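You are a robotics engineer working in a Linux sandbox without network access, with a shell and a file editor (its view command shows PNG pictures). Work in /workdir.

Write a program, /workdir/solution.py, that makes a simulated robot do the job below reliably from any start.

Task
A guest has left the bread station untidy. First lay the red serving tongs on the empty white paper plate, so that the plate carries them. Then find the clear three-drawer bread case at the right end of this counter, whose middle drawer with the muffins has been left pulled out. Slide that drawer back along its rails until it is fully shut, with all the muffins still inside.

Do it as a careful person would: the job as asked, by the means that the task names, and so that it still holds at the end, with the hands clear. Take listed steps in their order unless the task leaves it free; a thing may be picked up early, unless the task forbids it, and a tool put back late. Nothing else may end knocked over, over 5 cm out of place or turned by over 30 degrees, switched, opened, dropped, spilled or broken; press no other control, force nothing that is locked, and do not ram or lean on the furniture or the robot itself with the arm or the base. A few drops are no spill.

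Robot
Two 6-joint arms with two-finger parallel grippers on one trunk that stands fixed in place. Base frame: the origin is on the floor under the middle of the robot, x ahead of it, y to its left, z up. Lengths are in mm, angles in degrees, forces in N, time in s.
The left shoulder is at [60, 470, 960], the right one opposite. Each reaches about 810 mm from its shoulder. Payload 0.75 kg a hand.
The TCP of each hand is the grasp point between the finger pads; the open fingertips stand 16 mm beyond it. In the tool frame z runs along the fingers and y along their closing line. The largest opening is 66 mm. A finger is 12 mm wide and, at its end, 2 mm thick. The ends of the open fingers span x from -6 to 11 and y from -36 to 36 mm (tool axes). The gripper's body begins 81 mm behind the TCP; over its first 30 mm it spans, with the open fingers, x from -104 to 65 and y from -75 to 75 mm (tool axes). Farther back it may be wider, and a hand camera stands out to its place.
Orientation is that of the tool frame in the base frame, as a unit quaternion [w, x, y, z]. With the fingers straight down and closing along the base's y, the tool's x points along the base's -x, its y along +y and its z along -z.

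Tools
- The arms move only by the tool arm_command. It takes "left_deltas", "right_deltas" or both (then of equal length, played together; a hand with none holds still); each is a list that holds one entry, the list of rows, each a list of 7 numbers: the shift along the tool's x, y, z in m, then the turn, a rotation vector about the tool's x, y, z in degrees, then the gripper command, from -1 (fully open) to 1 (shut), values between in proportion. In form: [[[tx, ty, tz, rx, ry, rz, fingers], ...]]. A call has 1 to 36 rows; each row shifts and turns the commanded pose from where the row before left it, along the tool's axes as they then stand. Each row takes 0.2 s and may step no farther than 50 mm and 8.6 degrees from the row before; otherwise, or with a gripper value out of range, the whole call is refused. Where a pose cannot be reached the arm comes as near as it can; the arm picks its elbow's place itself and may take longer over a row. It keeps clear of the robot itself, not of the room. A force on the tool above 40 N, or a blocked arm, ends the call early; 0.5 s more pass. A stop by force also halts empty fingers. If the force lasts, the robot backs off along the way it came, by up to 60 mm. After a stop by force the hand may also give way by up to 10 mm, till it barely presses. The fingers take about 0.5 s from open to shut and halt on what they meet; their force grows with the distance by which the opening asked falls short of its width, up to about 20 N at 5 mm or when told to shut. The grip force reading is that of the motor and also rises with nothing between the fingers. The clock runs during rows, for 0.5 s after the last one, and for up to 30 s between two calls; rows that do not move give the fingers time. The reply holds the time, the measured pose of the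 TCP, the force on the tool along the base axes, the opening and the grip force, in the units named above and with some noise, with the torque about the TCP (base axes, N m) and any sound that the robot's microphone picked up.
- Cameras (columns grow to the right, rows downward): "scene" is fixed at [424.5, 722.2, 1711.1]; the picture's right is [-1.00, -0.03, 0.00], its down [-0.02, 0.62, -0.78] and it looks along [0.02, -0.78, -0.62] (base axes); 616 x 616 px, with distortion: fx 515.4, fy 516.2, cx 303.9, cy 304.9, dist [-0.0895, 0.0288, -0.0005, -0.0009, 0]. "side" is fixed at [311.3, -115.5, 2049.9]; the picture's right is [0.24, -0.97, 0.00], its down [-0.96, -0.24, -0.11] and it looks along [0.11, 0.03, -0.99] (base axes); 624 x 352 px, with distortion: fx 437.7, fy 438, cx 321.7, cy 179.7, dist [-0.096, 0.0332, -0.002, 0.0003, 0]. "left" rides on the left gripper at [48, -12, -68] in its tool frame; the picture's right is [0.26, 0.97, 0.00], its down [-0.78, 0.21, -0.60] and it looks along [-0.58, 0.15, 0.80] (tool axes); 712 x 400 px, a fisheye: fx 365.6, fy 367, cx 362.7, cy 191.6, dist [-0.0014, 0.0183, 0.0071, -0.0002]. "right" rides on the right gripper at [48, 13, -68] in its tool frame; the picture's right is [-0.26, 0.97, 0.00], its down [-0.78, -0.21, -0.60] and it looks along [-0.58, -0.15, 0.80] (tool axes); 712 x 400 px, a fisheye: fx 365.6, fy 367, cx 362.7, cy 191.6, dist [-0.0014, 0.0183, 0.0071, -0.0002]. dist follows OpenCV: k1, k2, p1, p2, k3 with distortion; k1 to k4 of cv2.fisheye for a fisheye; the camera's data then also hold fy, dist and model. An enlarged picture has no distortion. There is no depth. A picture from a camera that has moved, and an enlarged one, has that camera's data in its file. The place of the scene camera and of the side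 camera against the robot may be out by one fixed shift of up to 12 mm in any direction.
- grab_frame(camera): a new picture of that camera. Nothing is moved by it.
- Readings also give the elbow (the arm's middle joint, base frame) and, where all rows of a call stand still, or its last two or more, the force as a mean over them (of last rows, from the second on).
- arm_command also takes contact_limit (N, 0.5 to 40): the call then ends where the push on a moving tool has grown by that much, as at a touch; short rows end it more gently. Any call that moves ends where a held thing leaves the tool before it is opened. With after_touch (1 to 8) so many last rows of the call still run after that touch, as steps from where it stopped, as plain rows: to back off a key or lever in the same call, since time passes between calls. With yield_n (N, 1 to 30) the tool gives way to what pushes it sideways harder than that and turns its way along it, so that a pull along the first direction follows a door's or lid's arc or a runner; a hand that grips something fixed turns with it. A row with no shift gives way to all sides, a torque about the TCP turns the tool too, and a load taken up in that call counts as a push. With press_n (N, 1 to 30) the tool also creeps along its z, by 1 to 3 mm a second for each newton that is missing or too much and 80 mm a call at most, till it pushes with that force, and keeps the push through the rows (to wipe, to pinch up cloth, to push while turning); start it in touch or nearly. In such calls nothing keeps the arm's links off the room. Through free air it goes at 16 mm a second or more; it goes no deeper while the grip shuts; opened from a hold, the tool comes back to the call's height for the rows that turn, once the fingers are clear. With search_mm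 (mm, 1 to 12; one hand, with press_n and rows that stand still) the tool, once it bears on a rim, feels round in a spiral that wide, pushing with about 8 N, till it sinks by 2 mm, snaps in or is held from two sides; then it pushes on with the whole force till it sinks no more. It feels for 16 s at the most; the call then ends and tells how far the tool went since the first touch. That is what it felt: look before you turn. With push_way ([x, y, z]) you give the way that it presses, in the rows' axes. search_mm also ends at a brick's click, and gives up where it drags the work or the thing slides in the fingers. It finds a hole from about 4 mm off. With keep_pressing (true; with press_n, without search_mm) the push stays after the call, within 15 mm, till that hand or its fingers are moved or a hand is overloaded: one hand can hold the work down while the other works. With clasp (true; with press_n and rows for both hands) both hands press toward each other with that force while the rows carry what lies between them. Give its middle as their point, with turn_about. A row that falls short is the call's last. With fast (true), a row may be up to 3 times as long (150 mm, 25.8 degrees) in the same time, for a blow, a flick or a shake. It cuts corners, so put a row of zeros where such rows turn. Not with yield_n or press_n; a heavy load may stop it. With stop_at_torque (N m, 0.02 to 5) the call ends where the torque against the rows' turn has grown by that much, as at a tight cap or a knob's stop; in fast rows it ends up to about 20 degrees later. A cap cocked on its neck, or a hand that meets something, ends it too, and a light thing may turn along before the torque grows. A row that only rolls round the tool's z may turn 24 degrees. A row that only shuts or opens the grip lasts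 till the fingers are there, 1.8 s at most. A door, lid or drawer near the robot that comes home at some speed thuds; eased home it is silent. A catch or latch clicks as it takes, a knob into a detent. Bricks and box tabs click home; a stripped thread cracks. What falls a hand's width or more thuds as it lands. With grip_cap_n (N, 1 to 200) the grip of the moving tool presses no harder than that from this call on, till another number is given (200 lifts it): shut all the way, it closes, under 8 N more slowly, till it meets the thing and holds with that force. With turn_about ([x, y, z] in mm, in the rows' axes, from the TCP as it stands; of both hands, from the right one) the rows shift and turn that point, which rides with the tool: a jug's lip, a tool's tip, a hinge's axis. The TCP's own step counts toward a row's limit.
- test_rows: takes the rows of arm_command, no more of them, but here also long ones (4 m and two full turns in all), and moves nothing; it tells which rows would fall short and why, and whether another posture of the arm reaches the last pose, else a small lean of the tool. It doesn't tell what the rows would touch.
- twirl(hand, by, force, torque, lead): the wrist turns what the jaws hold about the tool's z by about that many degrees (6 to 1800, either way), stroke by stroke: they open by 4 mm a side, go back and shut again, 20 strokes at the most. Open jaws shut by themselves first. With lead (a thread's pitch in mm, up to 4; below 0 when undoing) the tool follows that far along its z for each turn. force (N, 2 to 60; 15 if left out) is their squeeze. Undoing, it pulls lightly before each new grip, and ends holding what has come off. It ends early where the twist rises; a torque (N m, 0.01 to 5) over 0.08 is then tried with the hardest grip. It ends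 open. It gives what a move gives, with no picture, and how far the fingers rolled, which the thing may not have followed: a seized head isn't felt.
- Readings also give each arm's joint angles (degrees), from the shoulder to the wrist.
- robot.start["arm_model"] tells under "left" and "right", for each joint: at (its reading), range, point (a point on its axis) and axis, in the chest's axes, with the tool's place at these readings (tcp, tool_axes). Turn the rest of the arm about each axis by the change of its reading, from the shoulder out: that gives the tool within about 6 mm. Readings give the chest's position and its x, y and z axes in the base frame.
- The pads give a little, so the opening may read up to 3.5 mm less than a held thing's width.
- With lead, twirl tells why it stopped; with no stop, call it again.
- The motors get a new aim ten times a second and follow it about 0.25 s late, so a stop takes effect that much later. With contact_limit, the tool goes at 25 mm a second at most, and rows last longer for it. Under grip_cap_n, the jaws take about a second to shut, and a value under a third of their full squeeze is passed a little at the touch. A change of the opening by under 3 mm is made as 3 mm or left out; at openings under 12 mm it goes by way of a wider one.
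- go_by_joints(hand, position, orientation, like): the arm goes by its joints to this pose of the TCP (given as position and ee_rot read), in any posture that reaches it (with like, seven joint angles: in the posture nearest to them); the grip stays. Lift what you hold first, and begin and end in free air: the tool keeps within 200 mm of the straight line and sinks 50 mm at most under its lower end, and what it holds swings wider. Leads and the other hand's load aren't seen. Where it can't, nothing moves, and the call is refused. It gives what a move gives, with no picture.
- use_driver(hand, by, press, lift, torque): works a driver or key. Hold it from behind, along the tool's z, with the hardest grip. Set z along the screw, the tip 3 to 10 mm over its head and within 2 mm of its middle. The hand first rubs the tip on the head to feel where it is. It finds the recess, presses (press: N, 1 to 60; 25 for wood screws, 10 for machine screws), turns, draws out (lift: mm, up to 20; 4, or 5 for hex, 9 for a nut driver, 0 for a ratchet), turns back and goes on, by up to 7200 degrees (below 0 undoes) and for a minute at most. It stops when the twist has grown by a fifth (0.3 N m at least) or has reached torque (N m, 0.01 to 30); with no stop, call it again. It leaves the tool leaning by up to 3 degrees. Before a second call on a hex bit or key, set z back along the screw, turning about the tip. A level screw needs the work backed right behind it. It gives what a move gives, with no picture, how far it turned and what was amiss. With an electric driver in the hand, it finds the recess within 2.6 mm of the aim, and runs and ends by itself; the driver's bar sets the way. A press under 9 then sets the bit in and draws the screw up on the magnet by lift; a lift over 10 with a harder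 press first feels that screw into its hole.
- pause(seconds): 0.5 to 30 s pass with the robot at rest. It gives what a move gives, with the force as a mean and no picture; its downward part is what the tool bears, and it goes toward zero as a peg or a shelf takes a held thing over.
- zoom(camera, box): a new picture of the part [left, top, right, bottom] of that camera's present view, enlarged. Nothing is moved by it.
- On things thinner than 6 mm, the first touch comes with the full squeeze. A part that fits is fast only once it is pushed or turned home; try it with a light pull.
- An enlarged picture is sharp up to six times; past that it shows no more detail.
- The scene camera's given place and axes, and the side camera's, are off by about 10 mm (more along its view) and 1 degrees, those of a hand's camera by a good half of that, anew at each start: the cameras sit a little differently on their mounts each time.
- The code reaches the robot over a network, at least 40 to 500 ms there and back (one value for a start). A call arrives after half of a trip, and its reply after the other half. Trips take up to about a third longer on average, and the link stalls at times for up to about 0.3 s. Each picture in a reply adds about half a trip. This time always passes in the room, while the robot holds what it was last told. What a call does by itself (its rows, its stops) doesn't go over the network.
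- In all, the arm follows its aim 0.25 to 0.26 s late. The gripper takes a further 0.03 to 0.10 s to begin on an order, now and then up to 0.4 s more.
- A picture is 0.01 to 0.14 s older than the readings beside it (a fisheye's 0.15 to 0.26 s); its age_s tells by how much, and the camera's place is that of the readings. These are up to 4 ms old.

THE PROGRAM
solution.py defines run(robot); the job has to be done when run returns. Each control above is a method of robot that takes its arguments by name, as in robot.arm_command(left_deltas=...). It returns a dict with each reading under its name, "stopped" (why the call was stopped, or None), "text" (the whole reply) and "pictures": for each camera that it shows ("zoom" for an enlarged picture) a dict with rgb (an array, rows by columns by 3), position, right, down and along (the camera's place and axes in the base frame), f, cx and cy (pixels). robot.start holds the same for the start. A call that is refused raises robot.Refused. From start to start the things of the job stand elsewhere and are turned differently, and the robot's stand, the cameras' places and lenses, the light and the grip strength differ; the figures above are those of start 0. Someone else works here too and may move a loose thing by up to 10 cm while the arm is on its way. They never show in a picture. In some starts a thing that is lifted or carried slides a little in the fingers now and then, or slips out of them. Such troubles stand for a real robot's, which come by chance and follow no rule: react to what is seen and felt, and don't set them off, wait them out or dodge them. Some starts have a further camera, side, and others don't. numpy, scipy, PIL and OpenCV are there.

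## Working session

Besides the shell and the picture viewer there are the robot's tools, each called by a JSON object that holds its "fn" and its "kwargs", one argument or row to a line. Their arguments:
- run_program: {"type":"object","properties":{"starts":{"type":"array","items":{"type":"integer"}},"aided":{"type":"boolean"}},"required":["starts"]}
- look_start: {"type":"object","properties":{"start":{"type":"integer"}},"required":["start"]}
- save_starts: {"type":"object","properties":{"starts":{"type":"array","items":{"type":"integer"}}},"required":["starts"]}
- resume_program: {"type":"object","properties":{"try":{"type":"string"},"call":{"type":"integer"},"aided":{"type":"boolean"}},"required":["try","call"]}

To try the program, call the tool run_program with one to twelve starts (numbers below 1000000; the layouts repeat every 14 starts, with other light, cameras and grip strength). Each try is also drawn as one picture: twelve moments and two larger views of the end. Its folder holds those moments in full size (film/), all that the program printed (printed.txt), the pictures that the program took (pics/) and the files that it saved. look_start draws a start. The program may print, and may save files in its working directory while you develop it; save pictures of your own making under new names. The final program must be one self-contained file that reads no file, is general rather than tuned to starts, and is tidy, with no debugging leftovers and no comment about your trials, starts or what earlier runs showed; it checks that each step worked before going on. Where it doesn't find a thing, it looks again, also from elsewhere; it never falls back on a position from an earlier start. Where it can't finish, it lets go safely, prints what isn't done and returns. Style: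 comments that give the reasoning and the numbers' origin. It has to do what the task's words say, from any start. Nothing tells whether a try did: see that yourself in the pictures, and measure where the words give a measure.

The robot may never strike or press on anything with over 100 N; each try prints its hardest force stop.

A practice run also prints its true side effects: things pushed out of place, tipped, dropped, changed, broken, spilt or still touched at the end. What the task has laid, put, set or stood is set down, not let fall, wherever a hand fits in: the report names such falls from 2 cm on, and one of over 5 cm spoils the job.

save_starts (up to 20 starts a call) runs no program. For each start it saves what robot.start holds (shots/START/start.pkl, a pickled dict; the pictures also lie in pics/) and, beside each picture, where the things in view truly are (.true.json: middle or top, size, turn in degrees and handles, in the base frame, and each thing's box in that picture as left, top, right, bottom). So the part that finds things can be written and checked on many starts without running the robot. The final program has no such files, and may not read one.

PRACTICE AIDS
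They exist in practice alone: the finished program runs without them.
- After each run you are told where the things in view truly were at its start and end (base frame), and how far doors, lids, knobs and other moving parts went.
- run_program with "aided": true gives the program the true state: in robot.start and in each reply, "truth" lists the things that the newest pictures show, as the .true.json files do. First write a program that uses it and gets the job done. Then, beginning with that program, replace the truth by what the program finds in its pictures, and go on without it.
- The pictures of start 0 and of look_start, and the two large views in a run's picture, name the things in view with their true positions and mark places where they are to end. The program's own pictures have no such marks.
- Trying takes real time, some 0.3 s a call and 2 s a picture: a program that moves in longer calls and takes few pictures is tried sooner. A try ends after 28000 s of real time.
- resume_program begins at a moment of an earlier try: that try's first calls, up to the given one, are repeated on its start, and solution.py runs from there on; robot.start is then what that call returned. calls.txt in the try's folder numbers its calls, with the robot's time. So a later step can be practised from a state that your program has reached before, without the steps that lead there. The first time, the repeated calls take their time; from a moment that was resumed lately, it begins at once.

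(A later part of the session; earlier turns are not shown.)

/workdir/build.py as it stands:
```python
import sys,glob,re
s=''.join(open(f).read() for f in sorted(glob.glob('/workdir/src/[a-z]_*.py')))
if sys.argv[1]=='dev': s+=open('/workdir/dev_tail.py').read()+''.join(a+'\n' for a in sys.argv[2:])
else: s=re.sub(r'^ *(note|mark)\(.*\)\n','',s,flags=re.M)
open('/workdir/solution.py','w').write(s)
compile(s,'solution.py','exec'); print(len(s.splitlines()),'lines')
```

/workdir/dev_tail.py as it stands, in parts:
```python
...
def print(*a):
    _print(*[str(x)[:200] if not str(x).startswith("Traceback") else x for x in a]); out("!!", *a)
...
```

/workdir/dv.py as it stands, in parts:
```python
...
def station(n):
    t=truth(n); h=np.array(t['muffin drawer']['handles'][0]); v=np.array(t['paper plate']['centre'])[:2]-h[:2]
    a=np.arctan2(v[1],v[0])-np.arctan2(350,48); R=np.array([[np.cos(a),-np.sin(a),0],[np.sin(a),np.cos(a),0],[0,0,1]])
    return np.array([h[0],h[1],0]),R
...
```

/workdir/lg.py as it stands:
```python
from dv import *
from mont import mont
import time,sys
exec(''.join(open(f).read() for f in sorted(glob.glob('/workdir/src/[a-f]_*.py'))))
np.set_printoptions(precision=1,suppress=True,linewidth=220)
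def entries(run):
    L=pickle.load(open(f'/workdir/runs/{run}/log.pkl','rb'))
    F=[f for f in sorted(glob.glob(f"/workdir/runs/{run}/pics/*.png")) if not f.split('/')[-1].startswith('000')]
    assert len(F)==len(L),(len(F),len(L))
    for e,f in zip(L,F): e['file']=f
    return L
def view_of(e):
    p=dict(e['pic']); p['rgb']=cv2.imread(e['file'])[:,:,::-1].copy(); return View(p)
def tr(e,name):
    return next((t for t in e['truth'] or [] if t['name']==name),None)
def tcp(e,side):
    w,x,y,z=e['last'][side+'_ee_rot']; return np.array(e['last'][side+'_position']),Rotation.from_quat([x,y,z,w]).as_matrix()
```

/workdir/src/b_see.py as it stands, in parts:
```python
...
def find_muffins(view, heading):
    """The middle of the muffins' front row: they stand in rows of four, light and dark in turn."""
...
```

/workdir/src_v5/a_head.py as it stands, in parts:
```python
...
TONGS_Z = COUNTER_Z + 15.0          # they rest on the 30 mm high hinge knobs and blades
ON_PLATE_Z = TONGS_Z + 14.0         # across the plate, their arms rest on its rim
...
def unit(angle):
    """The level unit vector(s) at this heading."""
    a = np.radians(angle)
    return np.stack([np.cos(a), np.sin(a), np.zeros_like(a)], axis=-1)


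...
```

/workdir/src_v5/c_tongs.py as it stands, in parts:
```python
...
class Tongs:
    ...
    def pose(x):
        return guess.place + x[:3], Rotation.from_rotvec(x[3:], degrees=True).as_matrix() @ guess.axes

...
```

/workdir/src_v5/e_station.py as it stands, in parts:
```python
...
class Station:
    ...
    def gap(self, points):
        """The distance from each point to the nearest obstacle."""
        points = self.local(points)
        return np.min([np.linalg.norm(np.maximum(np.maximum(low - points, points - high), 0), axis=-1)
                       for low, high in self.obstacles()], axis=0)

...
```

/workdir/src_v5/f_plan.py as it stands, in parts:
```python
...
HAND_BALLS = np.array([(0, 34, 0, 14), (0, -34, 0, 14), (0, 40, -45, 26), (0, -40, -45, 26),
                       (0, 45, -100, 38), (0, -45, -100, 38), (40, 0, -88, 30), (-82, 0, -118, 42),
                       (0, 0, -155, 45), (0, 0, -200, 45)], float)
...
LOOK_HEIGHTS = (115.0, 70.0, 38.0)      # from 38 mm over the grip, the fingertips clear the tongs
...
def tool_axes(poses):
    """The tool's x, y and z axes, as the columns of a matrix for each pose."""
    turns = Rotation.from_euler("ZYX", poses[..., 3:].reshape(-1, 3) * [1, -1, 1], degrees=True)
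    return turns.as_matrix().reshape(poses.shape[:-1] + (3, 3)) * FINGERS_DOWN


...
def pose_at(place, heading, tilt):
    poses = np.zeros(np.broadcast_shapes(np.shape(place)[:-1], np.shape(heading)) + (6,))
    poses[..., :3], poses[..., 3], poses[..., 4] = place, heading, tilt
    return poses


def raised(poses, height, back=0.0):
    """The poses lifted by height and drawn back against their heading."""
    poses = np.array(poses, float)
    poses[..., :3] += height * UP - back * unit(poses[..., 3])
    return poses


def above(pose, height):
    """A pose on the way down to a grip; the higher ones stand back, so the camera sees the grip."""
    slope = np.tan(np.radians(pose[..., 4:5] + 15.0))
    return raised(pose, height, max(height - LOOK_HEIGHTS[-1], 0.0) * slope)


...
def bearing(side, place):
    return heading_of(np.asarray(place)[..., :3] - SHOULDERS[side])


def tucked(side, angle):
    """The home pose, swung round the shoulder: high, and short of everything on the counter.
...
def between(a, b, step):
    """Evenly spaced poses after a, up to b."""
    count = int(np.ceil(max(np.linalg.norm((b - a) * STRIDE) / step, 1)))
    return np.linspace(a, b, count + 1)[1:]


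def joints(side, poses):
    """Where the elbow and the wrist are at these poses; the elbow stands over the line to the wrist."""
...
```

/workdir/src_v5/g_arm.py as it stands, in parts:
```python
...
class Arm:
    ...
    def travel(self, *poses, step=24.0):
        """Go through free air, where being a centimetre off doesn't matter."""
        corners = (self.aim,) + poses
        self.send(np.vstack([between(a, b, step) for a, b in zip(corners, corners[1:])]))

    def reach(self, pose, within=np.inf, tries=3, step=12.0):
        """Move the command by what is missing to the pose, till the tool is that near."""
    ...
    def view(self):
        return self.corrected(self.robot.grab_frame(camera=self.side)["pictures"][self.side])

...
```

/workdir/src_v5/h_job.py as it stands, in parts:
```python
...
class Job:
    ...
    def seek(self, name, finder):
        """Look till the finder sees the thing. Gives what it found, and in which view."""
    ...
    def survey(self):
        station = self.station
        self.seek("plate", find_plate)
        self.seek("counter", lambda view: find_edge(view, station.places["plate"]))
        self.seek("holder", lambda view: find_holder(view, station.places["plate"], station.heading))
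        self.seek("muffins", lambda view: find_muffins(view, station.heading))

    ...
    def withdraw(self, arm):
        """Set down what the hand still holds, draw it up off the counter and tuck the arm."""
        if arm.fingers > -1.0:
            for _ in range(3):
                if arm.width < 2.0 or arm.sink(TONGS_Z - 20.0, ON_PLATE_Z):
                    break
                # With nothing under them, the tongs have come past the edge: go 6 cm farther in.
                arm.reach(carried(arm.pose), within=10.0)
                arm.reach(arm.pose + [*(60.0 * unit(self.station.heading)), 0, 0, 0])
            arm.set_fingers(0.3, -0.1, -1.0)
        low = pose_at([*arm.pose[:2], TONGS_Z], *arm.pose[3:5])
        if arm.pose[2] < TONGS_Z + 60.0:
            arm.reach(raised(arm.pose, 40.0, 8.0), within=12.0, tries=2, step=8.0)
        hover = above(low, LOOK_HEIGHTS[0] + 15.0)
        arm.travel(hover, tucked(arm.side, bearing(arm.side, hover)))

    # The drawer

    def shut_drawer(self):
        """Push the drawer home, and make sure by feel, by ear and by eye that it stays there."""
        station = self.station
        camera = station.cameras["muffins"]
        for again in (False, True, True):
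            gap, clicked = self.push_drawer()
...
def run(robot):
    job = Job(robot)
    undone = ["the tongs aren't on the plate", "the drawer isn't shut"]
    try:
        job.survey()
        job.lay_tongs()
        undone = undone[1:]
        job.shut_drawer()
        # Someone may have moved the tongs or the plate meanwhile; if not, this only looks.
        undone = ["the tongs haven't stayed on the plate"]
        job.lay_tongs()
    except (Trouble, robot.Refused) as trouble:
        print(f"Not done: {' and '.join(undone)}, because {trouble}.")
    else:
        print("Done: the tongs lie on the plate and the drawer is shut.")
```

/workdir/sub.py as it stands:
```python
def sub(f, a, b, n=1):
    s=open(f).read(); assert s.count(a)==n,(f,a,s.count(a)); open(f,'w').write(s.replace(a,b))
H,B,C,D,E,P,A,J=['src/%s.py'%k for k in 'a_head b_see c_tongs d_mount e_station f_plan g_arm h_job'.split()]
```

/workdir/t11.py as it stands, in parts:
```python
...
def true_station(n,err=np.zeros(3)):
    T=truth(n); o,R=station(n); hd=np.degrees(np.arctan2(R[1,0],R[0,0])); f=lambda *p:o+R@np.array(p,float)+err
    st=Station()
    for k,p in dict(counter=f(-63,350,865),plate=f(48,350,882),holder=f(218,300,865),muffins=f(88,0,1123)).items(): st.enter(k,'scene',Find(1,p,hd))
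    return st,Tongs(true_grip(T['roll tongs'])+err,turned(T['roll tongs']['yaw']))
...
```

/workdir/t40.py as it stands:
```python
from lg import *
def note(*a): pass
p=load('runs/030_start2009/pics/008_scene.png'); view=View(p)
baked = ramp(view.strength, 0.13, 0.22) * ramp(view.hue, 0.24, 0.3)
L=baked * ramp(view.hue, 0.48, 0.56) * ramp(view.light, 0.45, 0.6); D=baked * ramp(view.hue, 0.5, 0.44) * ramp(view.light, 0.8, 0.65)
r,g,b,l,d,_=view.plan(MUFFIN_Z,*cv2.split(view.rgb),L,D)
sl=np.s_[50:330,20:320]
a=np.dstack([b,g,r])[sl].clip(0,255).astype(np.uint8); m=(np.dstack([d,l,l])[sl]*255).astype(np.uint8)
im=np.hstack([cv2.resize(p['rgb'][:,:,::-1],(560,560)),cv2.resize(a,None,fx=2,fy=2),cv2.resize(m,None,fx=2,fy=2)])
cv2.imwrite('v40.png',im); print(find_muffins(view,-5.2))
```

```bash
cd /workdir && python3 - <<'EOF'
from sub import *
sub(P,'''def above(pose, height):
    """A pose on the way down to a grip; the higher ones stand back, so the camera sees the grip."""
    slope = np.tan(np.radians(pose[..., 4:5] + 15.0))
    return raised(pose, height, max(height - LOOK_HEIGHTS[-1], 0.0) * slope)
''','''def backed(pose, height):
    """The pose lifted, and drawn back so that the hand camera keeps the same spot in view."""
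    return raised(pose, height, height * np.tan(np.radians(pose[..., 4:5] + 15.0)))


def above(pose, height):
    """A pose on the way down to a grip: first aslant, then straight down."""
    straight = min(height, LOOK_HEIGHTS[-1])
    return backed(raised(pose, straight), height - straight)
''')
sub(J,'''        low = pose_at([*arm.pose[:2], TONGS_Z], *arm.pose[3:5])
        if arm.pose[2] < TONGS_Z + 60.0:
            arm.reach(raised(arm.pose, 40.0, 8.0), within=12.0, tries=2, step=8.0)
        hover = above(low, LOOK_HEIGHTS[0] + 15.0)
        arm.travel(hover, tucked(arm.side, bearing(arm.side, hover)))
''','''        if arm.pose[2] < TONGS_Z + 60.0:
            arm.reach(raised(arm.pose, 40.0, 8.0), within=12.0, tries=2, step=8.0)
        free = arm.aim
        hover = backed(free, max(ON_PLATE_Z + LOOK_HEIGHTS[0] - arm.pose[2], 0.0))
        try:
            arm.travel(hover, tucked(arm.side, bearing(arm.side, hover)))
        except Setback as setback:
            # Something is nearer than it looked: back to where the arm was free, and out over the edge.
            print(f"Going round: {setback}.")
            outside = free - [*(150.0 * unit(self.station.heading)), 0, 0, 0]
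            arm.travel(free, outside, tucked(arm.side, bearing(arm.side, outside)), step=12.0)
''')
sub(J,'''        station = self.station
        camera = station.cameras["muffins"]
''','''        station = self.station
        self.seek("muffins", lambda view: find_muffins(view, station.heading))      # it may have moved since
        camera = station.cameras["muffins"]
''')
sub(J,'''["the tongs aren't on the plate", "the''','''["the tongs haven't been seen on the plate", "the''')
open('dev_tail.py','a').write('''MISPLACE = 0
_survey = Job.survey
def _misplacing(job):
    _survey(job)
    job.station.places["muffins"] = job.station.places["muffins"] + MISPLACE * unit(job.station.heading)
Job.survey = _misplacing
''')
EOF
python3 t11.py | cut -c1-150; sed -i 's/^from lg import \*/import lg\nfrom lg import */; s/^def note(\*a): pass/lg.note=lambda *a:None/' t40.py; python3 t40.py; python3 build.py dev "MISPLACE = 130"
```

```text
0 left plate=1 cost 1.18 margin 6 tilt 37 short 0 off 0 [533. 264. 885.  15.] [483. 172. -70.] [516.  -1. 899. -70.] blade 197 g 65 w 6 e 20 1.8s
1 left plate=1 cost 1.35 margin 1 tilt 32 short 0 off 0 [511. 205. 885.  24.] [454. 136. -70.] [498.  18. 899. -70.] blade 47 g 58 w 1 e 31 8.1s
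2 left plate=1 cost 1.48 margin 9 tilt 37 short 17 off 0 [592. 201. 885.  -6.] [530. 138. -60.] [556.  18. 899. -60.] blade 214 g 63 w 9 e 11 1.8s
3 left plate=1 cost 1.13 margin 17 tilt 32 short 0 off 10 [430. 279. 882. -36.] [449.  58. -70.] [457. -37. 899. -70.] blade 35 g 17 w 20 e 22 1.7s
4 left plate=1 cost 0.65 margin 25 tilt 37 short 0 off 0 [ 497.  286.  885. -108.] [ 497.  286. -108.] [481. -13. 899. -80.] blade 58 g 26 w 25 e 27 1
5 left plate=1 cost 1.60 margin 11 tilt 37 short 17 off 10 [ 501.  241.  885. -116.] [504. 151. -96.] [508. -17. 899. -60.] blade 219 g 11 w 21 e 21 1
6 left plate=1 cost 1.42 margin 3 tilt 32 short 0 off 0 [501. 301. 885.  40.] [435. 196.  -6.] [490.  22. 899. -90.] blade 106 g 48 w 3 e 16 7.8s
7 right plate=1 cost 2.88 margin 6 tilt 37 short 17 off 0 [513.  11. 885.  12.] [513.  11.  12.] [ 476. -206.  899.   20.] blade 197 g 6 w 10 e 12 1.7
8 left plate=1 cost 0.92 margin 10 tilt 32 short 0 off 0 [524. 194. 885. -27.] [453. 117. -60.] [488. -25. 899. -60.] blade 213 g 45 w 10 e 14 1.7s
9 left plate=1 cost 0.46 margin 27 tilt 26 short 0 off 0 [471. 307. 885. -38.] [446. 210. -70.] [482.  29. 899. -70.] blade 37 g 55 w 27 e 29 1.7s
10 left plate=1 cost 1.54 margin 12 tilt 37 short 17 off 10 [514. 193. 885. -48.] [464.  26. -56.] [478. -49. 899. -60.] blade 230 g 36 w 12 e 12 1.7s
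11 left plate=1 cost 0.42 margin 25 tilt 26 short 0 off 0 [ 452.  261.  885. -123.] [ 452.  261. -123.] [473.  38. 899. -70.] blade 185 g 25 w 30 e 30
12 left plate=1 cost 0.90 margin 10 tilt 32 short 0 off 0 [497. 244. 885. -26.] [500. 161. -70.] [506.   7. 899. -70.] blade 57 g 30 w 10 e 18 1.7s
13 left plate=1 cost 1.77 margin 6 tilt 37 short 0 off 10 [481. 271. 885. -98.] [481. 271. -98.] [526.  -9. 899. -70.] blade 35 g 50 w 6 e 8 1.6s
Find(score=0.7710650563240051, place=array([ 478., -566., 1123.]), heading=-5.2)
1379 lines
```

{"fn": "run_program", "kwargs": {
  "starts": [2009,1015],
  "aided": true
}}

```text
start 2009: the program ran to its end; ended at 320 s after 174 calls; force stops 0; side effects: none; picture: runs/032_start2009/film.png
truly, at the start (base frame, mm): roll tongs middle [512.0, -4.0, 880.0], turned 174.0 degrees; paper plate middle [492.0, -200.0, 873.0], turned -95.0 degrees; muffin drawer middle [553.0, -556.0, 1096.0], slid to 150.0 (shut 0.0, open 230.0); muffin middle [508.0, -506.0, 1104.0], turned 172.0 degrees; muffin middle [515.0, -415.0, 1104.0], turned 129.0 degrees; muffin middle [501.0, -597.0, 1104.0], turned 8.0 degrees; muffin middle [493.0, -691.0, 1104.0], turned -17.0 degrees; muffin middle [595.0, -515.0, 1104.0], turned 68.0 degrees; muffin middle [603.0, -422.0, 1104.0], turned 43.0 degrees; muffin middle [589.0, -605.0, 1104.0], turned 82.0 degrees; muffin middle [580.0, -698.0, 1104.0], turned -119.0 degrees; muffin middle [685.0, -520.0, 1104.0], turned 92.0 degrees; bagel middle [661.0, -566.0, 1273.0]; bagel middle [674.0, -445.0, 1273.0]; muffin middle [691.0, -429.0, 1104.0], turned 156.0 degrees; muffin middle [676.0, -613.0, 1104.0], turned 92.0 degrees
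truly, at the end (base frame, mm): roll tongs middle [479.0, -223.0, 897.0], turned -128.0 degrees; paper plate middle [495.0, -203.0, 873.0], turned -91.0 degrees; muffin drawer middle [702.0, -568.0, 1096.0], slid to -0.0 (shut 0.0, open 230.0)
truly, parts that move: muffin drawer slides from 0 (shut) to 230 (open) mm: 150 at the start, -0 to 150 on the way, -0 at the end; bagel toaster browning dial turns from 0 (shut) to 250 (open) degrees: 100 at the start, 100 to 100 on the way, 100 at the end; bagel toaster cancel button slides from 0 (shut) to 2 (open) mm: -0 at the start, -0 to -0 on the way, -0 at the end; bagel toaster lever slides from 0 (shut) to 76 (open) mm: -0 at the start, -0 to -0 on the way, -0 at the end; bread toaster browning dial turns from 0 (shut) to 250 (open) degrees: 100 at the start, 100 to 100 on the way, 100 at the end; bread toaster cancel button slides from 0 (shut) to 2 (open) mm: -0 at the start, -0 to -0 on the way, -0 at the end; bread toaster lever slides from 0 (shut) to 76 (open) mm: -0 at the start, -0 to -0 on the way, -0 at the end; bread cupboard door turns from 0 (shut) to 100 (open) degrees: 0 at the start, 0 to 0 on the way, 0 at the end
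Trying again: the tongs call for another grip.
Done: the tongs lie on the plate and the drawer is shut.
cpu 65

start 1015: the program ran to its end; ended at 219 s after 119 calls; force stops 1, the hardest at 40 N; side effects: none; picture: runs/032_start1015/film.png
truly, at the start (base frame, mm): roll tongs middle [512.0, -4.0, 880.0], turned 174.0 degrees; paper plate middle [492.0, -200.0, 873.0], turned -95.0 degrees; muffin drawer middle [553.0, -556.0, 1096.0], slid to 150.0 (shut 0.0, open 230.0); muffin middle [508.0, -506.0, 1104.0], turned 172.0 degrees; muffin middle [515.0, -415.0, 1104.0], turned 129.0 degrees; muffin middle [501.0, -597.0, 1104.0], turned 8.0 degrees; muffin middle [493.0, -691.0, 1104.0], turned -17.0 degrees; muffin middle [595.0, -515.0, 1104.0], turned 68.0 degrees; muffin middle [603.0, -422.0, 1104.0], turned 43.0 degrees; muffin middle [589.0, -605.0, 1104.0], turned 82.0 degrees; muffin middle [580.0, -698.0, 1104.0], turned -119.0 degrees; muffin middle [685.0, -520.0, 1104.0], turned 92.0 degrees; bagel middle [661.0, -566.0, 1273.0]; bagel middle [674.0, -445.0, 1273.0]; muffin middle [691.0, -429.0, 1104.0], turned 156.0 degrees; muffin middle [676.0, -613.0, 1104.0], turned 92.0 degrees
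truly, at the end (base frame, mm): roll tongs middle [499.0, -229.0, 897.0], turned -127.0 degrees; paper plate middle [492.0, -200.0, 873.0], turned -95.0 degrees; muffin drawer middle [702.0, -568.0, 1096.0], slid to -0.0 (shut 0.0, open 230.0)
truly, parts that move: muffin drawer slides from 0 (shut) to 230 (open) mm: 150 at the start, -0 to 170 on the way, -0 at the end; bagel toaster browning dial turns from 0 (shut) to 250 (open) degrees: 100 at the start, 100 to 100 on the way, 100 at the end; bagel toaster cancel button slides from 0 (shut) to 2 (open) mm: -0 at the start, -0 to -0 on the way, -0 at the end; bagel toaster lever slides from 0 (shut) to 76 (open) mm: -0 at the start, -0 to -0 on the way, -0 at the end; bread toaster browning dial turns from 0 (shut) to 250 (open) degrees: 100 at the start, 100 to 100 on the way, 100 at the end; bread toaster cancel button slides from 0 (shut) to 2 (open) mm: -0 at the start, -0 to -0 on the way, -0 at the end; bread toaster lever slides from 0 (shut) to 76 (open) mm: -0 at the start, -0 to -0 on the way, -0 at the end; bread cupboard door turns from 0 (shut) to 100 (open) degrees: 0 at the start, 0 to 0 on the way, 0 at the end
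Going round: the right arm was stopped in row 6 (right hand): the force on the tool passed its limit at 40 N (the readings are from after the stop); the commanded pose is now the measured one.
Done: the tongs lie on the plate and the drawer is shut.
cpu 23
```

```bash
cd /workdir && grep -E "plan|carry|!!|best 0.40|tongs" runs/032_start2009/trace.txt | cut -c1-250; grep -B3 -A4 "Going" runs/032_start1015/trace.txt | cut -c1-200; python3 build.py dev
```

```text
## best 0.40 0.77 [ 478. -566.] -5.2
## tongs 0.98 0.99 [505.3   2.4 880. ] 173.81 off 225.82
## plan [right plate=1 cost 2.89 margin 2 short 17 start [515.  15. 882.  12.  37.] end [ 480. -210.  899.   50.]] [left plate=0 cost 1.68 margin 10 short 17 start [515.  15. 882.  -6.  37.] end [445. -18. 885.   0.]]
## plan [right plate=1 cost 26.25 margin -32 short 34 start [537.  53. 885.  19.  37.] end [ 468. -225.  899.   50.]] [left plate=0 cost 2.44 margin 6 short 17 start [554.  56. 885.  -1.  37.] end [447. -20. 885.   0.]]
!! Trying again: the tongs call for another grip.
## tongs 0.98 1.00 [570.2  58.8 880.1] -170.28 off 278.60
## plan [left plate=0 cost 2.73 margin 5 short 17 start [561.  63. 867.   4.  37.] end [448.  -2. 885.   0.]] [left plate=0 cost 2.73 margin 5 short 17 start [561.  63. 867.   4.  37.] end [448.  -2. 885.   0.]]
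## carry [left plate=0 cost 1.86 margin 8 short 21 start [538.  63. 878.   4.  37.] end [432. -10. 885.   0.]]
## carry [left plate=0 cost 1.69 margin 10 short 21 start [432. -10. 880.   0.  37.] end [437.  -7. 885.   0.]]
## tongs 0.98 1.00 [449.1   3.1 880.2] 174.49 off 202.79
## plan [right plate=1 cost 0.54 margin 26 short 0 start [451. -13. 876.  -5.  37.] end [ 484. -196.  899.   50.]] [right plate=1 cost 0.54 margin 26 short 0 start [451. -13. 876.  -5.  37.] end [ 484. -196.  899.   50.]]
## carry [right plate=1 cost 0.59 margin 26 short -3 start [452. -15. 880.  -4.  37.] end [ 483. -197.  899.   50.]]
## carry [right plate=1 cost 0.37 margin 29 short -3 start [ 483. -199.  882.   50.   37.] end [ 492. -207.  899.   50.]]
## tongs 0.97 1.00 [ 481.9 -221.5  880.7] -130.15 off 15.95
## best 0.40 0.77 [ 506. -566.] -5.2
## best 0.40 0.45 [ 650. -576.] -5.2
## tongs 0.97 1.00 [ 482.  -221.6  880.5] -130.12 off 15.92
!! Done: the tongs lie on the plate and the drawer is shut.
@@ opened pose [ 490.1 -222.7  903.3   50.1   35.5    0.6] lead [-0.7  2.3 -1.5 -0.5  0.1  0.7] w 66.0
 65 t111 r 10 [ 481.2 -229.3  945.9] F [ -1.   0. -10.] w 66.0  
 66 t113 r 17 [ 427.5 -263.4  986.9] F [-4. -1.  0.] w 66.0 D170.0 ['stopped in row 6 (right hand): the force on the tool passed its limit at 40 N (the readings are from after the stop); the commanded
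!! Going round: the right arm was stopped in row 6 (right hand): the force on the tool passed its limit at 40 N (the readings are from after the stop); the commanded pose is now the measured one.
 67 t121 r 36 [ 277.6 -268.6 1107.1] F [ -6.  -6. -11.] w 66.0  
 68 t123 r 6 [ 260.2 -286.  1157.1] F [ -9.  -7. -14.] w 66.0  
 69 t127 r 16 [  61.  -150.8 1149.9] F [  2. -12. -10.] w 66.0  
 70 pic scene 
1378 lines
```

{"fn": "run_program", "kwargs": {
  "starts": [2009,2023,2037,2051,2065,2079],
  "aided": true
}}

```text
start 2009: the program ran to its end; ended at 340 s after 182 calls; force stops 0; side effects: none; picture: runs/033_start2009/film.png
truly, at the start (base frame, mm): roll tongs middle [512.0, -4.0, 880.0], turned 174.0 degrees; paper plate middle [492.0, -200.0, 873.0], turned -95.0 degrees; muffin drawer middle [553.0, -556.0, 1096.0], slid to 150.0 (shut 0.0, open 230.0); muffin middle [508.0, -506.0, 1104.0], turned 172.0 degrees; muffin middle [515.0, -415.0, 1104.0], turned 129.0 degrees; muffin middle [501.0, -597.0, 1104.0], turned 8.0 degrees; muffin middle [493.0, -691.0, 1104.0], turned -17.0 degrees; muffin middle [595.0, -515.0, 1104.0], turned 68.0 degrees; muffin middle [603.0, -422.0, 1104.0], turned 43.0 degrees; muffin middle [589.0, -605.0, 1104.0], turned 82.0 degrees; muffin middle [580.0, -698.0, 1104.0], turned -119.0 degrees; muffin middle [685.0, -520.0, 1104.0], turned 92.0 degrees; bagel middle [661.0, -566.0, 1273.0]; bagel middle [674.0, -445.0, 1273.0]; muffin middle [691.0, -429.0, 1104.0], turned 156.0 degrees; muffin middle [676.0, -613.0, 1104.0], turned 92.0 degrees
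truly, at the end (base frame, mm): roll tongs middle [472.0, -225.0, 893.0], turned -148.0 degrees; paper plate middle [492.0, -200.0, 873.0], turned -94.0 degrees; muffin drawer middle [702.0, -568.0, 1096.0], slid to -0.0 (shut 0.0, open 230.0)
truly, parts that move: muffin drawer slides from 0 (shut) to 230 (open) mm: 150 at the start, -0 to 150 on the way, -0 at the end; bagel toaster browning dial turns from 0 (shut) to 250 (open) degrees: 100 at the start, 100 to 100 on the way, 100 at the end; bagel toaster cancel button slides from 0 (shut) to 2 (open) mm: -0 at the start, -0 to -0 on the way, -0 at the end; bagel toaster lever slides from 0 (shut) to 76 (open) mm: -0 at the start, -0 to -0 on the way, -0 at the end; bread toaster browning dial turns from 0 (shut) to 250 (open) degrees: 100 at the start, 100 to 100 on the way, 100 at the end; bread toaster cancel button slides from 0 (shut) to 2 (open) mm: -0 at the start, -0 to -0 on the way, -0 at the end; bread toaster lever slides from 0 (shut) to 76 (open) mm: -0 at the start, -0 to -0 on the way, -0 at the end; bread cupboard door turns from 0 (shut) to 100 (open) degrees: 0 at the start, 0 to 0 on the way, 0 at the end
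Trying again: the tongs call for another grip.
Done: the tongs lie on the plate and the drawer is shut.
cpu 77

start 2023: the program ran to its end; ended at 163 s after 95 calls; force stops 0; side effects: none; picture: runs/033_start2023/film.png
truly, at the start (base frame, mm): roll tongs middle [512.0, -4.0, 880.0], turned 174.0 degrees; paper plate middle [492.0, -200.0, 873.0], turned -95.0 degrees; muffin drawer middle [553.0, -556.0, 1096.0], slid to 150.0 (shut 0.0, open 230.0); muffin middle [508.0, -506.0, 1104.0], turned 172.0 degrees; muffin middle [515.0, -415.0, 1104.0], turned 129.0 degrees; muffin middle [501.0, -597.0, 1104.0], turned 8.0 degrees; muffin middle [493.0, -691.0, 1104.0], turned -17.0 degrees; muffin middle [595.0, -515.0, 1104.0], turned 68.0 degrees; muffin middle [603.0, -422.0, 1104.0], turned 43.0 degrees; muffin middle [589.0, -605.0, 1104.0], turned 82.0 degrees; muffin middle [580.0, -698.0, 1104.0], turned -119.0 degrees; muffin middle [685.0, -520.0, 1104.0], turned 92.0 degrees; bagel middle [661.0, -566.0, 1273.0]; bagel middle [674.0, -445.0, 1273.0]; muffin middle [691.0, -429.0, 1104.0], turned 156.0 degrees; muffin middle [676.0, -613.0, 1104.0], turned 92.0 degrees
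truly, at the end (base frame, mm): roll tongs middle [484.0, -224.0, 897.0], turned -159.0 degrees; paper plate middle [492.0, -201.0, 873.0], turned -94.0 degrees; muffin drawer middle [702.0, -568.0, 1096.0], slid to -0.0 (shut 0.0, open 230.0)
truly, parts that move: muffin drawer slides from 0 (shut) to 230 (open) mm: 150 at the start, -0 to 150 on the way, -0 at the end; bagel toaster browning dial turns from 0 (shut) to 250 (open) degrees: 100 at the start, 100 to 100 on the way, 100 at the end; bagel toaster cancel button slides from 0 (shut) to 2 (open) mm: -0 at the start, -0 to -0 on the way, -0 at the end; bagel toaster lever slides from 0 (shut) to 76 (open) mm: -0 at the start, -0 to -0 on the way, -0 at the end; bread toaster browning dial turns from 0 (shut) to 250 (open) degrees: 100 at the start, 100 to 100 on the way, 100 at the end; bread toaster lever slides from 0 (shut) to 76 (open) mm: -0 at the start, -0 to -0 on the way, -0 at the end; bread cupboard door turns from 0 (shut) to 100 (open) degrees: 0 at the start, 0 to 0 on the way, 0 at the end; bread toaster cancel button slides from 0 (shut) to 2 (open) mm: -0 at the start, -0 to -0 on the way, -0 at the end
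Done: the tongs lie on the plate and the drawer is shut.
cpu 24

start 2037: the program ran to its end; ended at 299 s after 159 calls; force stops 0; side effects: none; picture: runs/033_start2037/film.png
truly, at the start (base frame, mm): roll tongs middle [512.0, -4.0, 880.0], turned 174.0 degrees; paper plate middle [492.0, -200.0, 873.0], turned -95.0 degrees; muffin drawer middle [553.0, -556.0, 1096.0], slid to 150.0 (shut 0.0, open 230.0); muffin middle [508.0, -506.0, 1104.0], turned 172.0 degrees; muffin middle [515.0, -415.0, 1104.0], turned 129.0 degrees; muffin middle [501.0, -597.0, 1104.0], turned 8.0 degrees; muffin middle [493.0, -691.0, 1104.0], turned -17.0 degrees; muffin middle [595.0, -515.0, 1104.0], turned 68.0 degrees; muffin middle [603.0, -422.0, 1104.0], turned 43.0 degrees; muffin middle [589.0, -605.0, 1104.0], turned 82.0 degrees; muffin middle [580.0, -698.0, 1104.0], turned -119.0 degrees; muffin middle [685.0, -520.0, 1104.0], turned 92.0 degrees; bagel middle [661.0, -566.0, 1273.0]; bagel middle [674.0, -445.0, 1273.0]; muffin middle [691.0, -429.0, 1104.0], turned 156.0 degrees; muffin middle [676.0, -613.0, 1104.0], turned 92.0 degrees
truly, at the end (base frame, mm): roll tongs middle [480.0, -231.0, 894.0], turned -148.0 degrees; paper plate middle [491.0, -198.0, 873.0], turned -96.0 degrees; muffin drawer middle [702.0, -568.0, 1096.0], slid to 0.4 (shut 0.0, open 230.0)
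truly, parts that move: muffin drawer slides from 0 (shut) to 230 (open) mm: 150 at the start, 0.4 to 150 on the way, 0.4 at the end; bagel toaster browning dial turns from 0 (shut) to 250 (open) degrees: 100 at the start, 100 to 100 on the way, 100 at the end; bagel toaster cancel button slides from 0 (shut) to 2 (open) mm: -0 at the start, -0 to -0 on the way, -0 at the end; bagel toaster lever slides from 0 (shut) to 76 (open) mm: -0 at the start, -0 to -0 on the way, -0 at the end; bread toaster browning dial turns from 0 (shut) to 250 (open) degrees: 100 at the start, 100 to 100 on the way, 100 at the end; bread toaster cancel button slides from 0 (shut) to 2 (open) mm: -0 at the start, -0 to -0 on the way, -0 at the end; bread toaster lever slides from 0 (shut) to 76 (open) mm: -0 at the start, -0 to -0 on the way, -0 at the end; bread cupboard door turns from 0 (shut) to 100 (open) degrees: 0 at the start, 0 to 0 on the way, 0 at the end
Trying again: the tongs call for another grip.
Done: the tongs lie on the plate and the drawer is shut.
cpu 53

start 2051: the program ran to its end; ended at 206 s after 98 calls; force stops 0; side effects: none; picture: runs/033_start2051/film.png
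truly, at the start (base frame, mm): roll tongs middle [512.0, -4.0, 880.0], turned 174.0 degrees; paper plate middle [492.0, -200.0, 873.0], turned -95.0 degrees; muffin drawer middle [553.0, -556.0, 1096.0], slid to 150.0 (shut 0.0, open 230.0); muffin middle [508.0, -506.0, 1104.0], turned 172.0 degrees; muffin middle [515.0, -415.0, 1104.0], turned 129.0 degrees; muffin middle [501.0, -597.0, 1104.0], turned 8.0 degrees; muffin middle [493.0, -691.0, 1104.0], turned -17.0 degrees; muffin middle [595.0, -515.0, 1104.0], turned 68.0 degrees; muffin middle [603.0, -422.0, 1104.0], turned 43.0 degrees; muffin middle [589.0, -605.0, 1104.0], turned 82.0 degrees; muffin middle [580.0, -698.0, 1104.0], turned -119.0 degrees; muffin middle [685.0, -520.0, 1104.0], turned 92.0 degrees; bagel middle [661.0, -566.0, 1273.0]; bagel middle [674.0, -445.0, 1273.0]; muffin middle [691.0, -429.0, 1104.0], turned 156.0 degrees; muffin middle [676.0, -613.0, 1104.0], turned 92.0 degrees
truly, at the end (base frame, mm): roll tongs middle [480.0, -228.0, 897.0], turned -149.0 degrees; paper plate middle [491.0, -200.0, 873.0], turned -96.0 degrees; muffin drawer middle [702.0, -568.0, 1096.0], slid to -0.0 (shut 0.0, open 230.0)
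truly, parts that move: muffin drawer slides from 0 (shut) to 230 (open) mm: 150 at the start, -0 to 150 on the way, -0 at the end; bagel toaster browning dial turns from 0 (shut) to 250 (open) degrees: 100 at the start, 100 to 100 on the way, 100 at the end; bagel toaster cancel button slides from 0 (shut) to 2 (open) mm: -0 at the start, -0 to -0 on the way, -0 at the end; bagel toaster lever slides from 0 (shut) to 76 (open) mm: -0 at the start, -0 to -0 on the way, -0 at the end; bread toaster lever slides from 0 (shut) to 76 (open) mm: -0 at the start, -0 to -0 on the way, -0 at the end; bread cupboard door turns from 0 (shut) to 100 (open) degrees: 0 at the start, 0 to 0 on the way, 0 at the end; bread toaster browning dial turns from 0 (shut) to 250 (open) degrees: 100 at the start, 100 to 100 on the way, 100 at the end; bread toaster cancel button slides from 0 (shut) to 2 (open) mm: -0 at the start, -0 to -0 on the way, -0 at the end
Done: the tongs lie on the plate and the drawer is shut.
cpu 23

start 2065: the program ran to its end; ended at 189 s after 104 calls; force stops 0; side effects: none; picture: runs/033_start2065/film.png
truly, at the start (base frame, mm): roll tongs middle [512.0, -4.0, 880.0], turned 174.0 degrees; paper plate middle [492.0, -200.0, 873.0], turned -95.0 degrees; muffin drawer middle [553.0, -556.0, 1096.0], slid to 150.0 (shut 0.0, open 230.0); muffin middle [508.0, -506.0, 1104.0], turned 172.0 degrees; muffin middle [515.0, -415.0, 1104.0], turned 129.0 degrees; muffin middle [501.0, -597.0, 1104.0], turned 8.0 degrees; muffin middle [493.0, -691.0, 1104.0], turned -17.0 degrees; muffin middle [595.0, -515.0, 1104.0], turned 68.0 degrees; muffin middle [603.0, -422.0, 1104.0], turned 43.0 degrees; muffin middle [589.0, -605.0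, 1104.0], turned 82.0 degrees; muffin middle [580.0, -698.0, 1104.0], turned -119.0 degrees; muffin middle [685.0, -520.0, 1104.0], turned 92.0 degrees; bagel middle [661.0, -566.0, 1273.0]; bagel middle [674.0, -445.0, 1273.0]; muffin middle [691.0, -429.0, 1104.0], turned 156.0 degrees; muffin middle [676.0, -613.0, 1104.0], turned 92.0 degrees
truly, at the end (base frame, mm): roll tongs middle [480.0, -231.0, 894.0], turned -148.0 degrees; paper plate middle [490.0, -197.0, 873.0], turned -97.0 degrees; muffin drawer middle [702.0, -568.0, 1096.0], slid to -0.0 (shut 0.0, open 230.0)
truly, parts that move: muffin drawer slides from 0 (shut) to 230 (open) mm: 150 at the start, -0 to 150 on the way, -0 at the end; bagel toaster browning dial turns from 0 (shut) to 250 (open) degrees: 100 at the start, 100 to 100 on the way, 100 at the end; bagel toaster cancel button slides from 0 (shut) to 2 (open) mm: -0 at the start, -0 to -0 on the way, -0 at the end; bagel toaster lever slides from 0 (shut) to 76 (open) mm: -0 at the start, -0 to -0 on the way, -0 at the end; bread toaster browning dial turns from 0 (shut) to 250 (open) degrees: 100 at the start, 100 to 100 on the way, 100 at the end; bread toaster lever slides from 0 (shut) to 76 (open) mm: -0 at the start, -0 to -0 on the way, -0 at the end; bread cupboard door turns from 0 (shut) to 100 (open) degrees: 0 at the start, 0 to 0 on the way, 0 at the end; bread toaster cancel button slides from 0 (shut) to 2 (open) mm: -0 at the start, -0 to -0 on the way, -0 at the end
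Done: the tongs lie on the plate and the drawer is shut.
cpu 23

start 2079: the program ran to its end; ended at 208 s after 120 calls; force stops 0; side effects: none; picture: runs/033_start2079/film.png
truly, at the start (base frame, mm): roll tongs middle [512.0, -4.0, 880.0], turned 174.0 degrees; paper plate middle [492.0, -200.0, 873.0], turned -95.0 degrees; muffin drawer middle [553.0, -556.0, 1096.0], slid to 150.0 (shut 0.0, open 230.0); muffin middle [508.0, -506.0, 1104.0], turned 172.0 degrees; muffin middle [515.0, -415.0, 1104.0], turned 129.0 degrees; muffin middle [501.0, -597.0, 1104.0], turned 8.0 degrees; muffin middle [493.0, -691.0, 1104.0], turned -17.0 degrees; muffin middle [595.0, -515.0, 1104.0], turned 68.0 degrees; muffin middle [603.0, -422.0, 1104.0], turned 43.0 degrees; muffin middle [589.0, -605.0, 1104.0], turned 82.0 degrees; muffin middle [580.0, -698.0, 1104.0], turned -119.0 degrees; muffin middle [685.0, -520.0, 1104.0], turned 92.0 degrees; bagel middle [661.0, -566.0, 1273.0]; bagel middle [674.0, -445.0, 1273.0]; muffin middle [691.0, -429.0, 1104.0], turned 156.0 degrees; muffin middle [676.0, -613.0, 1104.0], turned 92.0 degrees
truly, at the end (base frame, mm): roll tongs middle [481.0, -233.0, 894.0], turned -148.0 degrees; paper plate middle [488.0, -196.0, 873.0], turned -98.0 degrees; muffin drawer middle [702.0, -568.0, 1096.0], slid to -0.0 (shut 0.0, open 230.0)
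truly, parts that move: muffin drawer slides from 0 (shut) to 230 (open) mm: 150 at the start, -0 to 150 on the way, -0 at the end; bagel toaster browning dial turns from 0 (shut) to 250 (open) degrees: 100 at the start, 100 to 100 on the way, 100 at the end; bagel toaster cancel button slides from 0 (shut) to 2 (open) mm: -0 at the start, -0 to -0 on the way, -0 at the end; bagel toaster lever slides from 0 (shut) to 76 (open) mm: -0 at the start, -0 to -0 on the way, -0 at the end; bread toaster browning dial turns from 0 (shut) to 250 (open) degrees: 100 at the start, 100 to 100 on the way, 100 at the end; bread cupboard door turns from 0 (shut) to 100 (open) degrees: 0 at the start, 0 to 0 on the way, 0 at the end; bagel drawer slides from 0 (shut) to 230 (open) mm: -0 at the start, -0 to -0 on the way, -0 at the end
Done: the tongs lie on the plate and the drawer is shut.
cpu 28
```

```bash
cd /workdir && python3 build.py final && cat > t43.py <<'EOF'
from t11 import *
import re
st,t=true_station(7)
def gaps(p,st):
    place,axes=p[:3],tool_axes(p); e,w=joints('right',p); f=(w-e)/np.linalg.norm(w-e)
    b=np.vstack([place+HAND_BALLS[:,:3]@axes.T,w-np.array([[80.],[160.],[240.]])*f]); return st.gap(b)-np.r_[HAND_BALLS[:,3],40,40,40]
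s2,_=true_station(7); s2.places['muffins']=s2.places['muffins']-20*unit(s2.heading)
print('contact',gaps(np.array([427.5,-263.4,986.9,50,35.5,0]),s2))
for r in sorted(glob.glob('runs/03[123]_*')):
    L=[l for l in open(r+'/trace.txt') if l.startswith('@@ opened')][-1]
    p=np.array(re.search(r'pose \[(.*?)\]',L).group(1).split(),float)
    a=raised(p,40,8); h=backed(a,ON_PLATE_Z+115-a[2]); k=tucked('right',bearing('right',h))
    W=np.vstack([p,between(p,a,10),between(a,h,10),between(h,k,10)]); G=np.array([gaps(w,st) for w in W])
    i,j=np.unravel_index(G.argmin(),G.shape); print(r,p,'min gap %.0f ball %d at'%(G.min(),j),W[i,:3])
EOF
python3 t43.py; python3 t21.py runs/033 | cut -c1-220
```

```text
1280 lines
contact [112.  72.  82.  16.  69. -20.  42.  36.  28.  43. 115. 177. 242.]
runs/031_start2009 [ 473. -215.  900.   50.   36.    1.] min gap -10 ball 5 at [ 443. -250.  971.]
runs/032_start1015 [ 490. -223.  903.   50.   36.    1.] min gap -28 ball 5 at [ 457. -262.  979.]
runs/032_start2009 [ 482. -201.  906.   50.   36.    1.] min gap -8 ball 5 at [ 442. -248.  990.]
runs/033_start2009 [ 482. -200.  904.   30.   30.    0.] min gap 31 ball 5 at [ 452. -218.  970.]
runs/033_start2023 [ 482. -208.  903.   20.   36.   -0.] min gap 41 ball 5 at [ 461. -216.  955.]
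runs/033_start2037 [ 493. -204.  906.   30.   36.    0.] min gap 22 ball 5 at [ 459. -223.  971.]
runs/033_start2051 [ 478. -211.  903.   30.   36.    0.] min gap 25 ball 5 at [ 452. -226.  961.]
runs/033_start2065 [ 470. -220.  905.   30.   37.    0.] min gap 24 ball 5 at [ 450. -231.  957.]
runs/033_start2079 [ 478. -217.  911.   30.   36.    0.] min gap 19 ball 5 at [ 458. -228.  963.]
start2009 hands 0101122012 min 0.99 ties .98 .97 .97 .96 .96 .91 .97 .96 .96 off [225, 323, 190, 12, 12] gap ['-9.92'] ['True'] z894 t2 f874  Tmoved[  22  101 -325] the tongs call for another grip.
start2023 hands 0012 min 0.99 ties .98 .95 .96 off [203, 0, 0] gap ['7.21'] ['True'] z897 t0 f882  
start2037 hands 0012012 min 0.99 ties .95 .95 .94 .94 .94 .95 .94 off [228, 227, 197, 13, 12] gap ['-1.48'] ['True'] z896 t6 f874  the tongs call for another grip.
start2051 hands 012 min 0.98 ties .97 .96 .96 off [222, 7, 7] gap ['1.11'] ['True'] z897 t0 f882  
start2065 hands 012 min 0.99 ties .97 .97 .96 off [231, 15, 14] gap ['-7.31'] ['True'] z896 t6 f874  
start2079 hands 01012 min 0.99 ties .98 .97 .97 .97 .97 off [230, 15, 15] gap ['-24.24'] ['True'] z896 t6 f874  Tmoved[ -7 -61 -15]
```

{"fn": "save_starts", "kwargs": {
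  "starts": [3000,3001,3002,3003,3004,3005,3006,3007,3008,3009,3010,3011,3012,3013,3014,3015,3016,3017,3018,3019]
}}

```text
shots/3000: start.pkl, pics/000_scene.true.json, pics/000_right.true.json, pics/000_left.true.json, pics/000_side.true.json
shots/3001: start.pkl, pics/000_scene.true.json, pics/000_right.true.json, pics/000_left.true.json, pics/000_side.true.json
shots/3002: start.pkl, pics/000_scene.true.json, pics/000_right.true.json, pics/000_left.true.json, pics/000_side.true.json
shots/3003: start.pkl, pics/000_scene.true.json, pics/000_right.true.json, pics/000_left.true.json, pics/000_side.true.json
shots/3004: start.pkl, pics/000_scene.true.json, pics/000_right.true.json, pics/000_left.true.json, pics/000_side.true.json
shots/3005: start.pkl, pics/000_scene.true.json, pics/000_right.true.json, pics/000_left.true.json, pics/000_side.true.json
shots/3006: start.pkl, pics/000_scene.true.json, pics/000_right.true.json, pics/000_left.true.json, pics/000_side.true.json
shots/3007: start.pkl, pics/000_scene.true.json, pics/000_right.true.json, pics/000_left.true.json, pics/000_side.true.json
shots/3008: start.pkl, pics/000_scene.true.json, pics/000_right.true.json, pics/000_left.true.json, pics/000_side.true.json
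shots/3009: start.pkl, pics/000_scene.true.json, pics/000_right.true.json, pics/000_left.true.json, pics/000_side.true.json
shots/3010: start.pkl, pics/000_scene.true.json, pics/000_right.true.json, pics/000_left.true.json, pics/000_side.true.json
shots/3011: start.pkl, pics/000_scene.true.json, pics/000_right.true.json, pics/000_left.true.json, pics/000_side.true.json
shots/3012: start.pkl, pics/000_scene.true.json, pics/000_right.true.json, pics/000_left.true.json, pics/000_side.true.json
shots/3013: start.pkl, pics/000_scene.true.json, pics/000_right.true.json, pics/000_left.true.json, pics/000_side.true.json
shots/3014: start.pkl, pics/000_scene.true.json, pics/000_right.true.json, pics/000_left.true.json, pics/000_side.true.json
shots/3015: start.pkl, pics/000_scene.true.json, pics/000_right.true.json, pics/000_left.true.json, pics/000_side.true.json
shots/3016: start.pkl, pics/000_scene.true.json, pics/000_right.true.json, pics/000_left.true.json, pics/000_side.true.json
shots/3017: start.pkl, pics/000_scene.true.json, pics/000_right.true.json, pics/000_left.true.json, pics/000_side.true.json
shots/3018: start.pkl, pics/000_scene.true.json, pics/000_right.true.json, pics/000_left.true.json, pics/000_side.true.json
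shots/3019: start.pkl, pics/000_scene.true.json, pics/000_right.true.json, pics/000_left.true.json, pics/000_side.true.json
```

{"fn": "save_starts", "kwargs": {
  "starts": [3020,3021,3022,3023,3024,3025,3026,3027,3028,3029,3030,3031,3032,3033,3034,3035,3036,3037,3038,3039]
}}

```text
shots/3020: start.pkl, pics/000_scene.true.json, pics/000_right.true.json, pics/000_left.true.json, pics/000_side.true.json
shots/3021: start.pkl, pics/000_scene.true.json, pics/000_right.true.json, pics/000_left.true.json, pics/000_side.true.json
shots/3022: start.pkl, pics/000_scene.true.json, pics/000_right.true.json, pics/000_left.true.json, pics/000_side.true.json
shots/3023: start.pkl, pics/000_scene.true.json, pics/000_right.true.json, pics/000_left.true.json, pics/000_side.true.json
shots/3024: start.pkl, pics/000_scene.true.json, pics/000_right.true.json, pics/000_left.true.json, pics/000_side.true.json
shots/3025: start.pkl, pics/000_scene.true.json, pics/000_right.true.json, pics/000_left.true.json, pics/000_side.true.json
shots/3026: start.pkl, pics/000_scene.true.json, pics/000_right.true.json, pics/000_left.true.json, pics/000_side.true.json
shots/3027: start.pkl, pics/000_scene.true.json, pics/000_right.true.json, pics/000_left.true.json, pics/000_side.true.json
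shots/3028: start.pkl, pics/000_scene.true.json, pics/000_right.true.json, pics/000_left.true.json, pics/000_side.true.json
shots/3029: start.pkl, pics/000_scene.true.json, pics/000_right.true.json, pics/000_left.true.json, pics/000_side.true.json
shots/3030: start.pkl, pics/000_scene.true.json, pics/000_right.true.json, pics/000_left.true.json, pics/000_side.true.json
shots/3031: start.pkl, pics/000_scene.true.json, pics/000_right.true.json, pics/000_left.true.json, pics/000_side.true.json
shots/3032: start.pkl, pics/000_scene.true.json, pics/000_right.true.json, pics/000_left.true.json, pics/000_side.true.json
shots/3033: start.pkl, pics/000_scene.true.json, pics/000_right.true.json, pics/000_left.true.json, pics/000_side.true.json
shots/3034: start.pkl, pics/000_scene.true.json, pics/000_right.true.json, pics/000_left.true.json, pics/000_side.true.json
shots/3035: start.pkl, pics/000_scene.true.json, pics/000_right.true.json, pics/000_left.true.json, pics/000_side.true.json
shots/3036: start.pkl, pics/000_scene.true.json, pics/000_right.true.json, pics/000_left.true.json, pics/000_side.true.json
shots/3037: start.pkl, pics/000_scene.true.json, pics/000_right.true.json, pics/000_left.true.json, pics/000_side.true.json
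shots/3038: start.pkl, pics/000_scene.true.json, pics/000_right.true.json, pics/000_left.true.json, pics/000_side.true.json
shots/3039: start.pkl, pics/000_scene.true.json, pics/000_right.true.json, pics/000_left.true.json, pics/000_side.true.json
```

{"fn": "save_starts", "kwargs": {
  "starts": [3040,3041,3042,3043,3044,3045,3046,3047,3048,3049,3050,3051,3052,3053,3054,3055,3056,3057,3058,3059]
}}

```text
shots/3040: start.pkl, pics/000_scene.true.json, pics/000_right.true.json, pics/000_left.true.json, pics/000_side.true.json
shots/3041: start.pkl, pics/000_scene.true.json, pics/000_right.true.json, pics/000_left.true.json, pics/000_side.true.json
shots/3042: start.pkl, pics/000_scene.true.json, pics/000_right.true.json, pics/000_left.true.json, pics/000_side.true.json
shots/3043: start.pkl, pics/000_scene.true.json, pics/000_right.true.json, pics/000_left.true.json, pics/000_side.true.json
shots/3044: start.pkl, pics/000_scene.true.json, pics/000_right.true.json, pics/000_left.true.json, pics/000_side.true.json
shots/3045: start.pkl, pics/000_scene.true.json, pics/000_right.true.json, pics/000_left.true.json, pics/000_side.true.json
shots/3046: start.pkl, pics/000_scene.true.json, pics/000_right.true.json, pics/000_left.true.json, pics/000_side.true.json
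shots/3047: start.pkl, pics/000_scene.true.json, pics/000_right.true.json, pics/000_left.true.json, pics/000_side.true.json
shots/3048: start.pkl, pics/000_scene.true.json, pics/000_right.true.json, pics/000_left.true.json, pics/000_side.true.json
shots/3049: start.pkl, pics/000_scene.true.json, pics/000_right.true.json, pics/000_left.true.json, pics/000_side.true.json
shots/3050: start.pkl, pics/000_scene.true.json, pics/000_right.true.json, pics/000_left.true.json, pics/000_side.true.json
shots/3051: start.pkl, pics/000_scene.true.json, pics/000_right.true.json, pics/000_left.true.json, pics/000_side.true.json
shots/3052: start.pkl, pics/000_scene.true.json, pics/000_right.true.json, pics/000_left.true.json, pics/000_side.true.json
shots/3053: start.pkl, pics/000_scene.true.json, pics/000_right.true.json, pics/000_left.true.json, pics/000_side.true.json
shots/3054: start.pkl, pics/000_scene.true.json, pics/000_right.true.json, pics/000_left.true.json, pics/000_side.true.json
shots/3055: start.pkl, pics/000_scene.true.json, pics/000_right.true.json, pics/000_left.true.json, pics/000_side.true.json
shots/3056: start.pkl, pics/000_scene.true.json, pics/000_right.true.json, pics/000_left.true.json, pics/000_side.true.json
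shots/3057: start.pkl, pics/000_scene.true.json, pics/000_right.true.json, pics/000_left.true.json, pics/000_side.true.json
shots/3058: start.pkl, pics/000_scene.true.json, pics/000_right.true.json, pics/000_left.true.json, pics/000_side.true.json
shots/3059: start.pkl, pics/000_scene.true.json, pics/000_right.true.json, pics/000_left.true.json, pics/000_side.true.json
```

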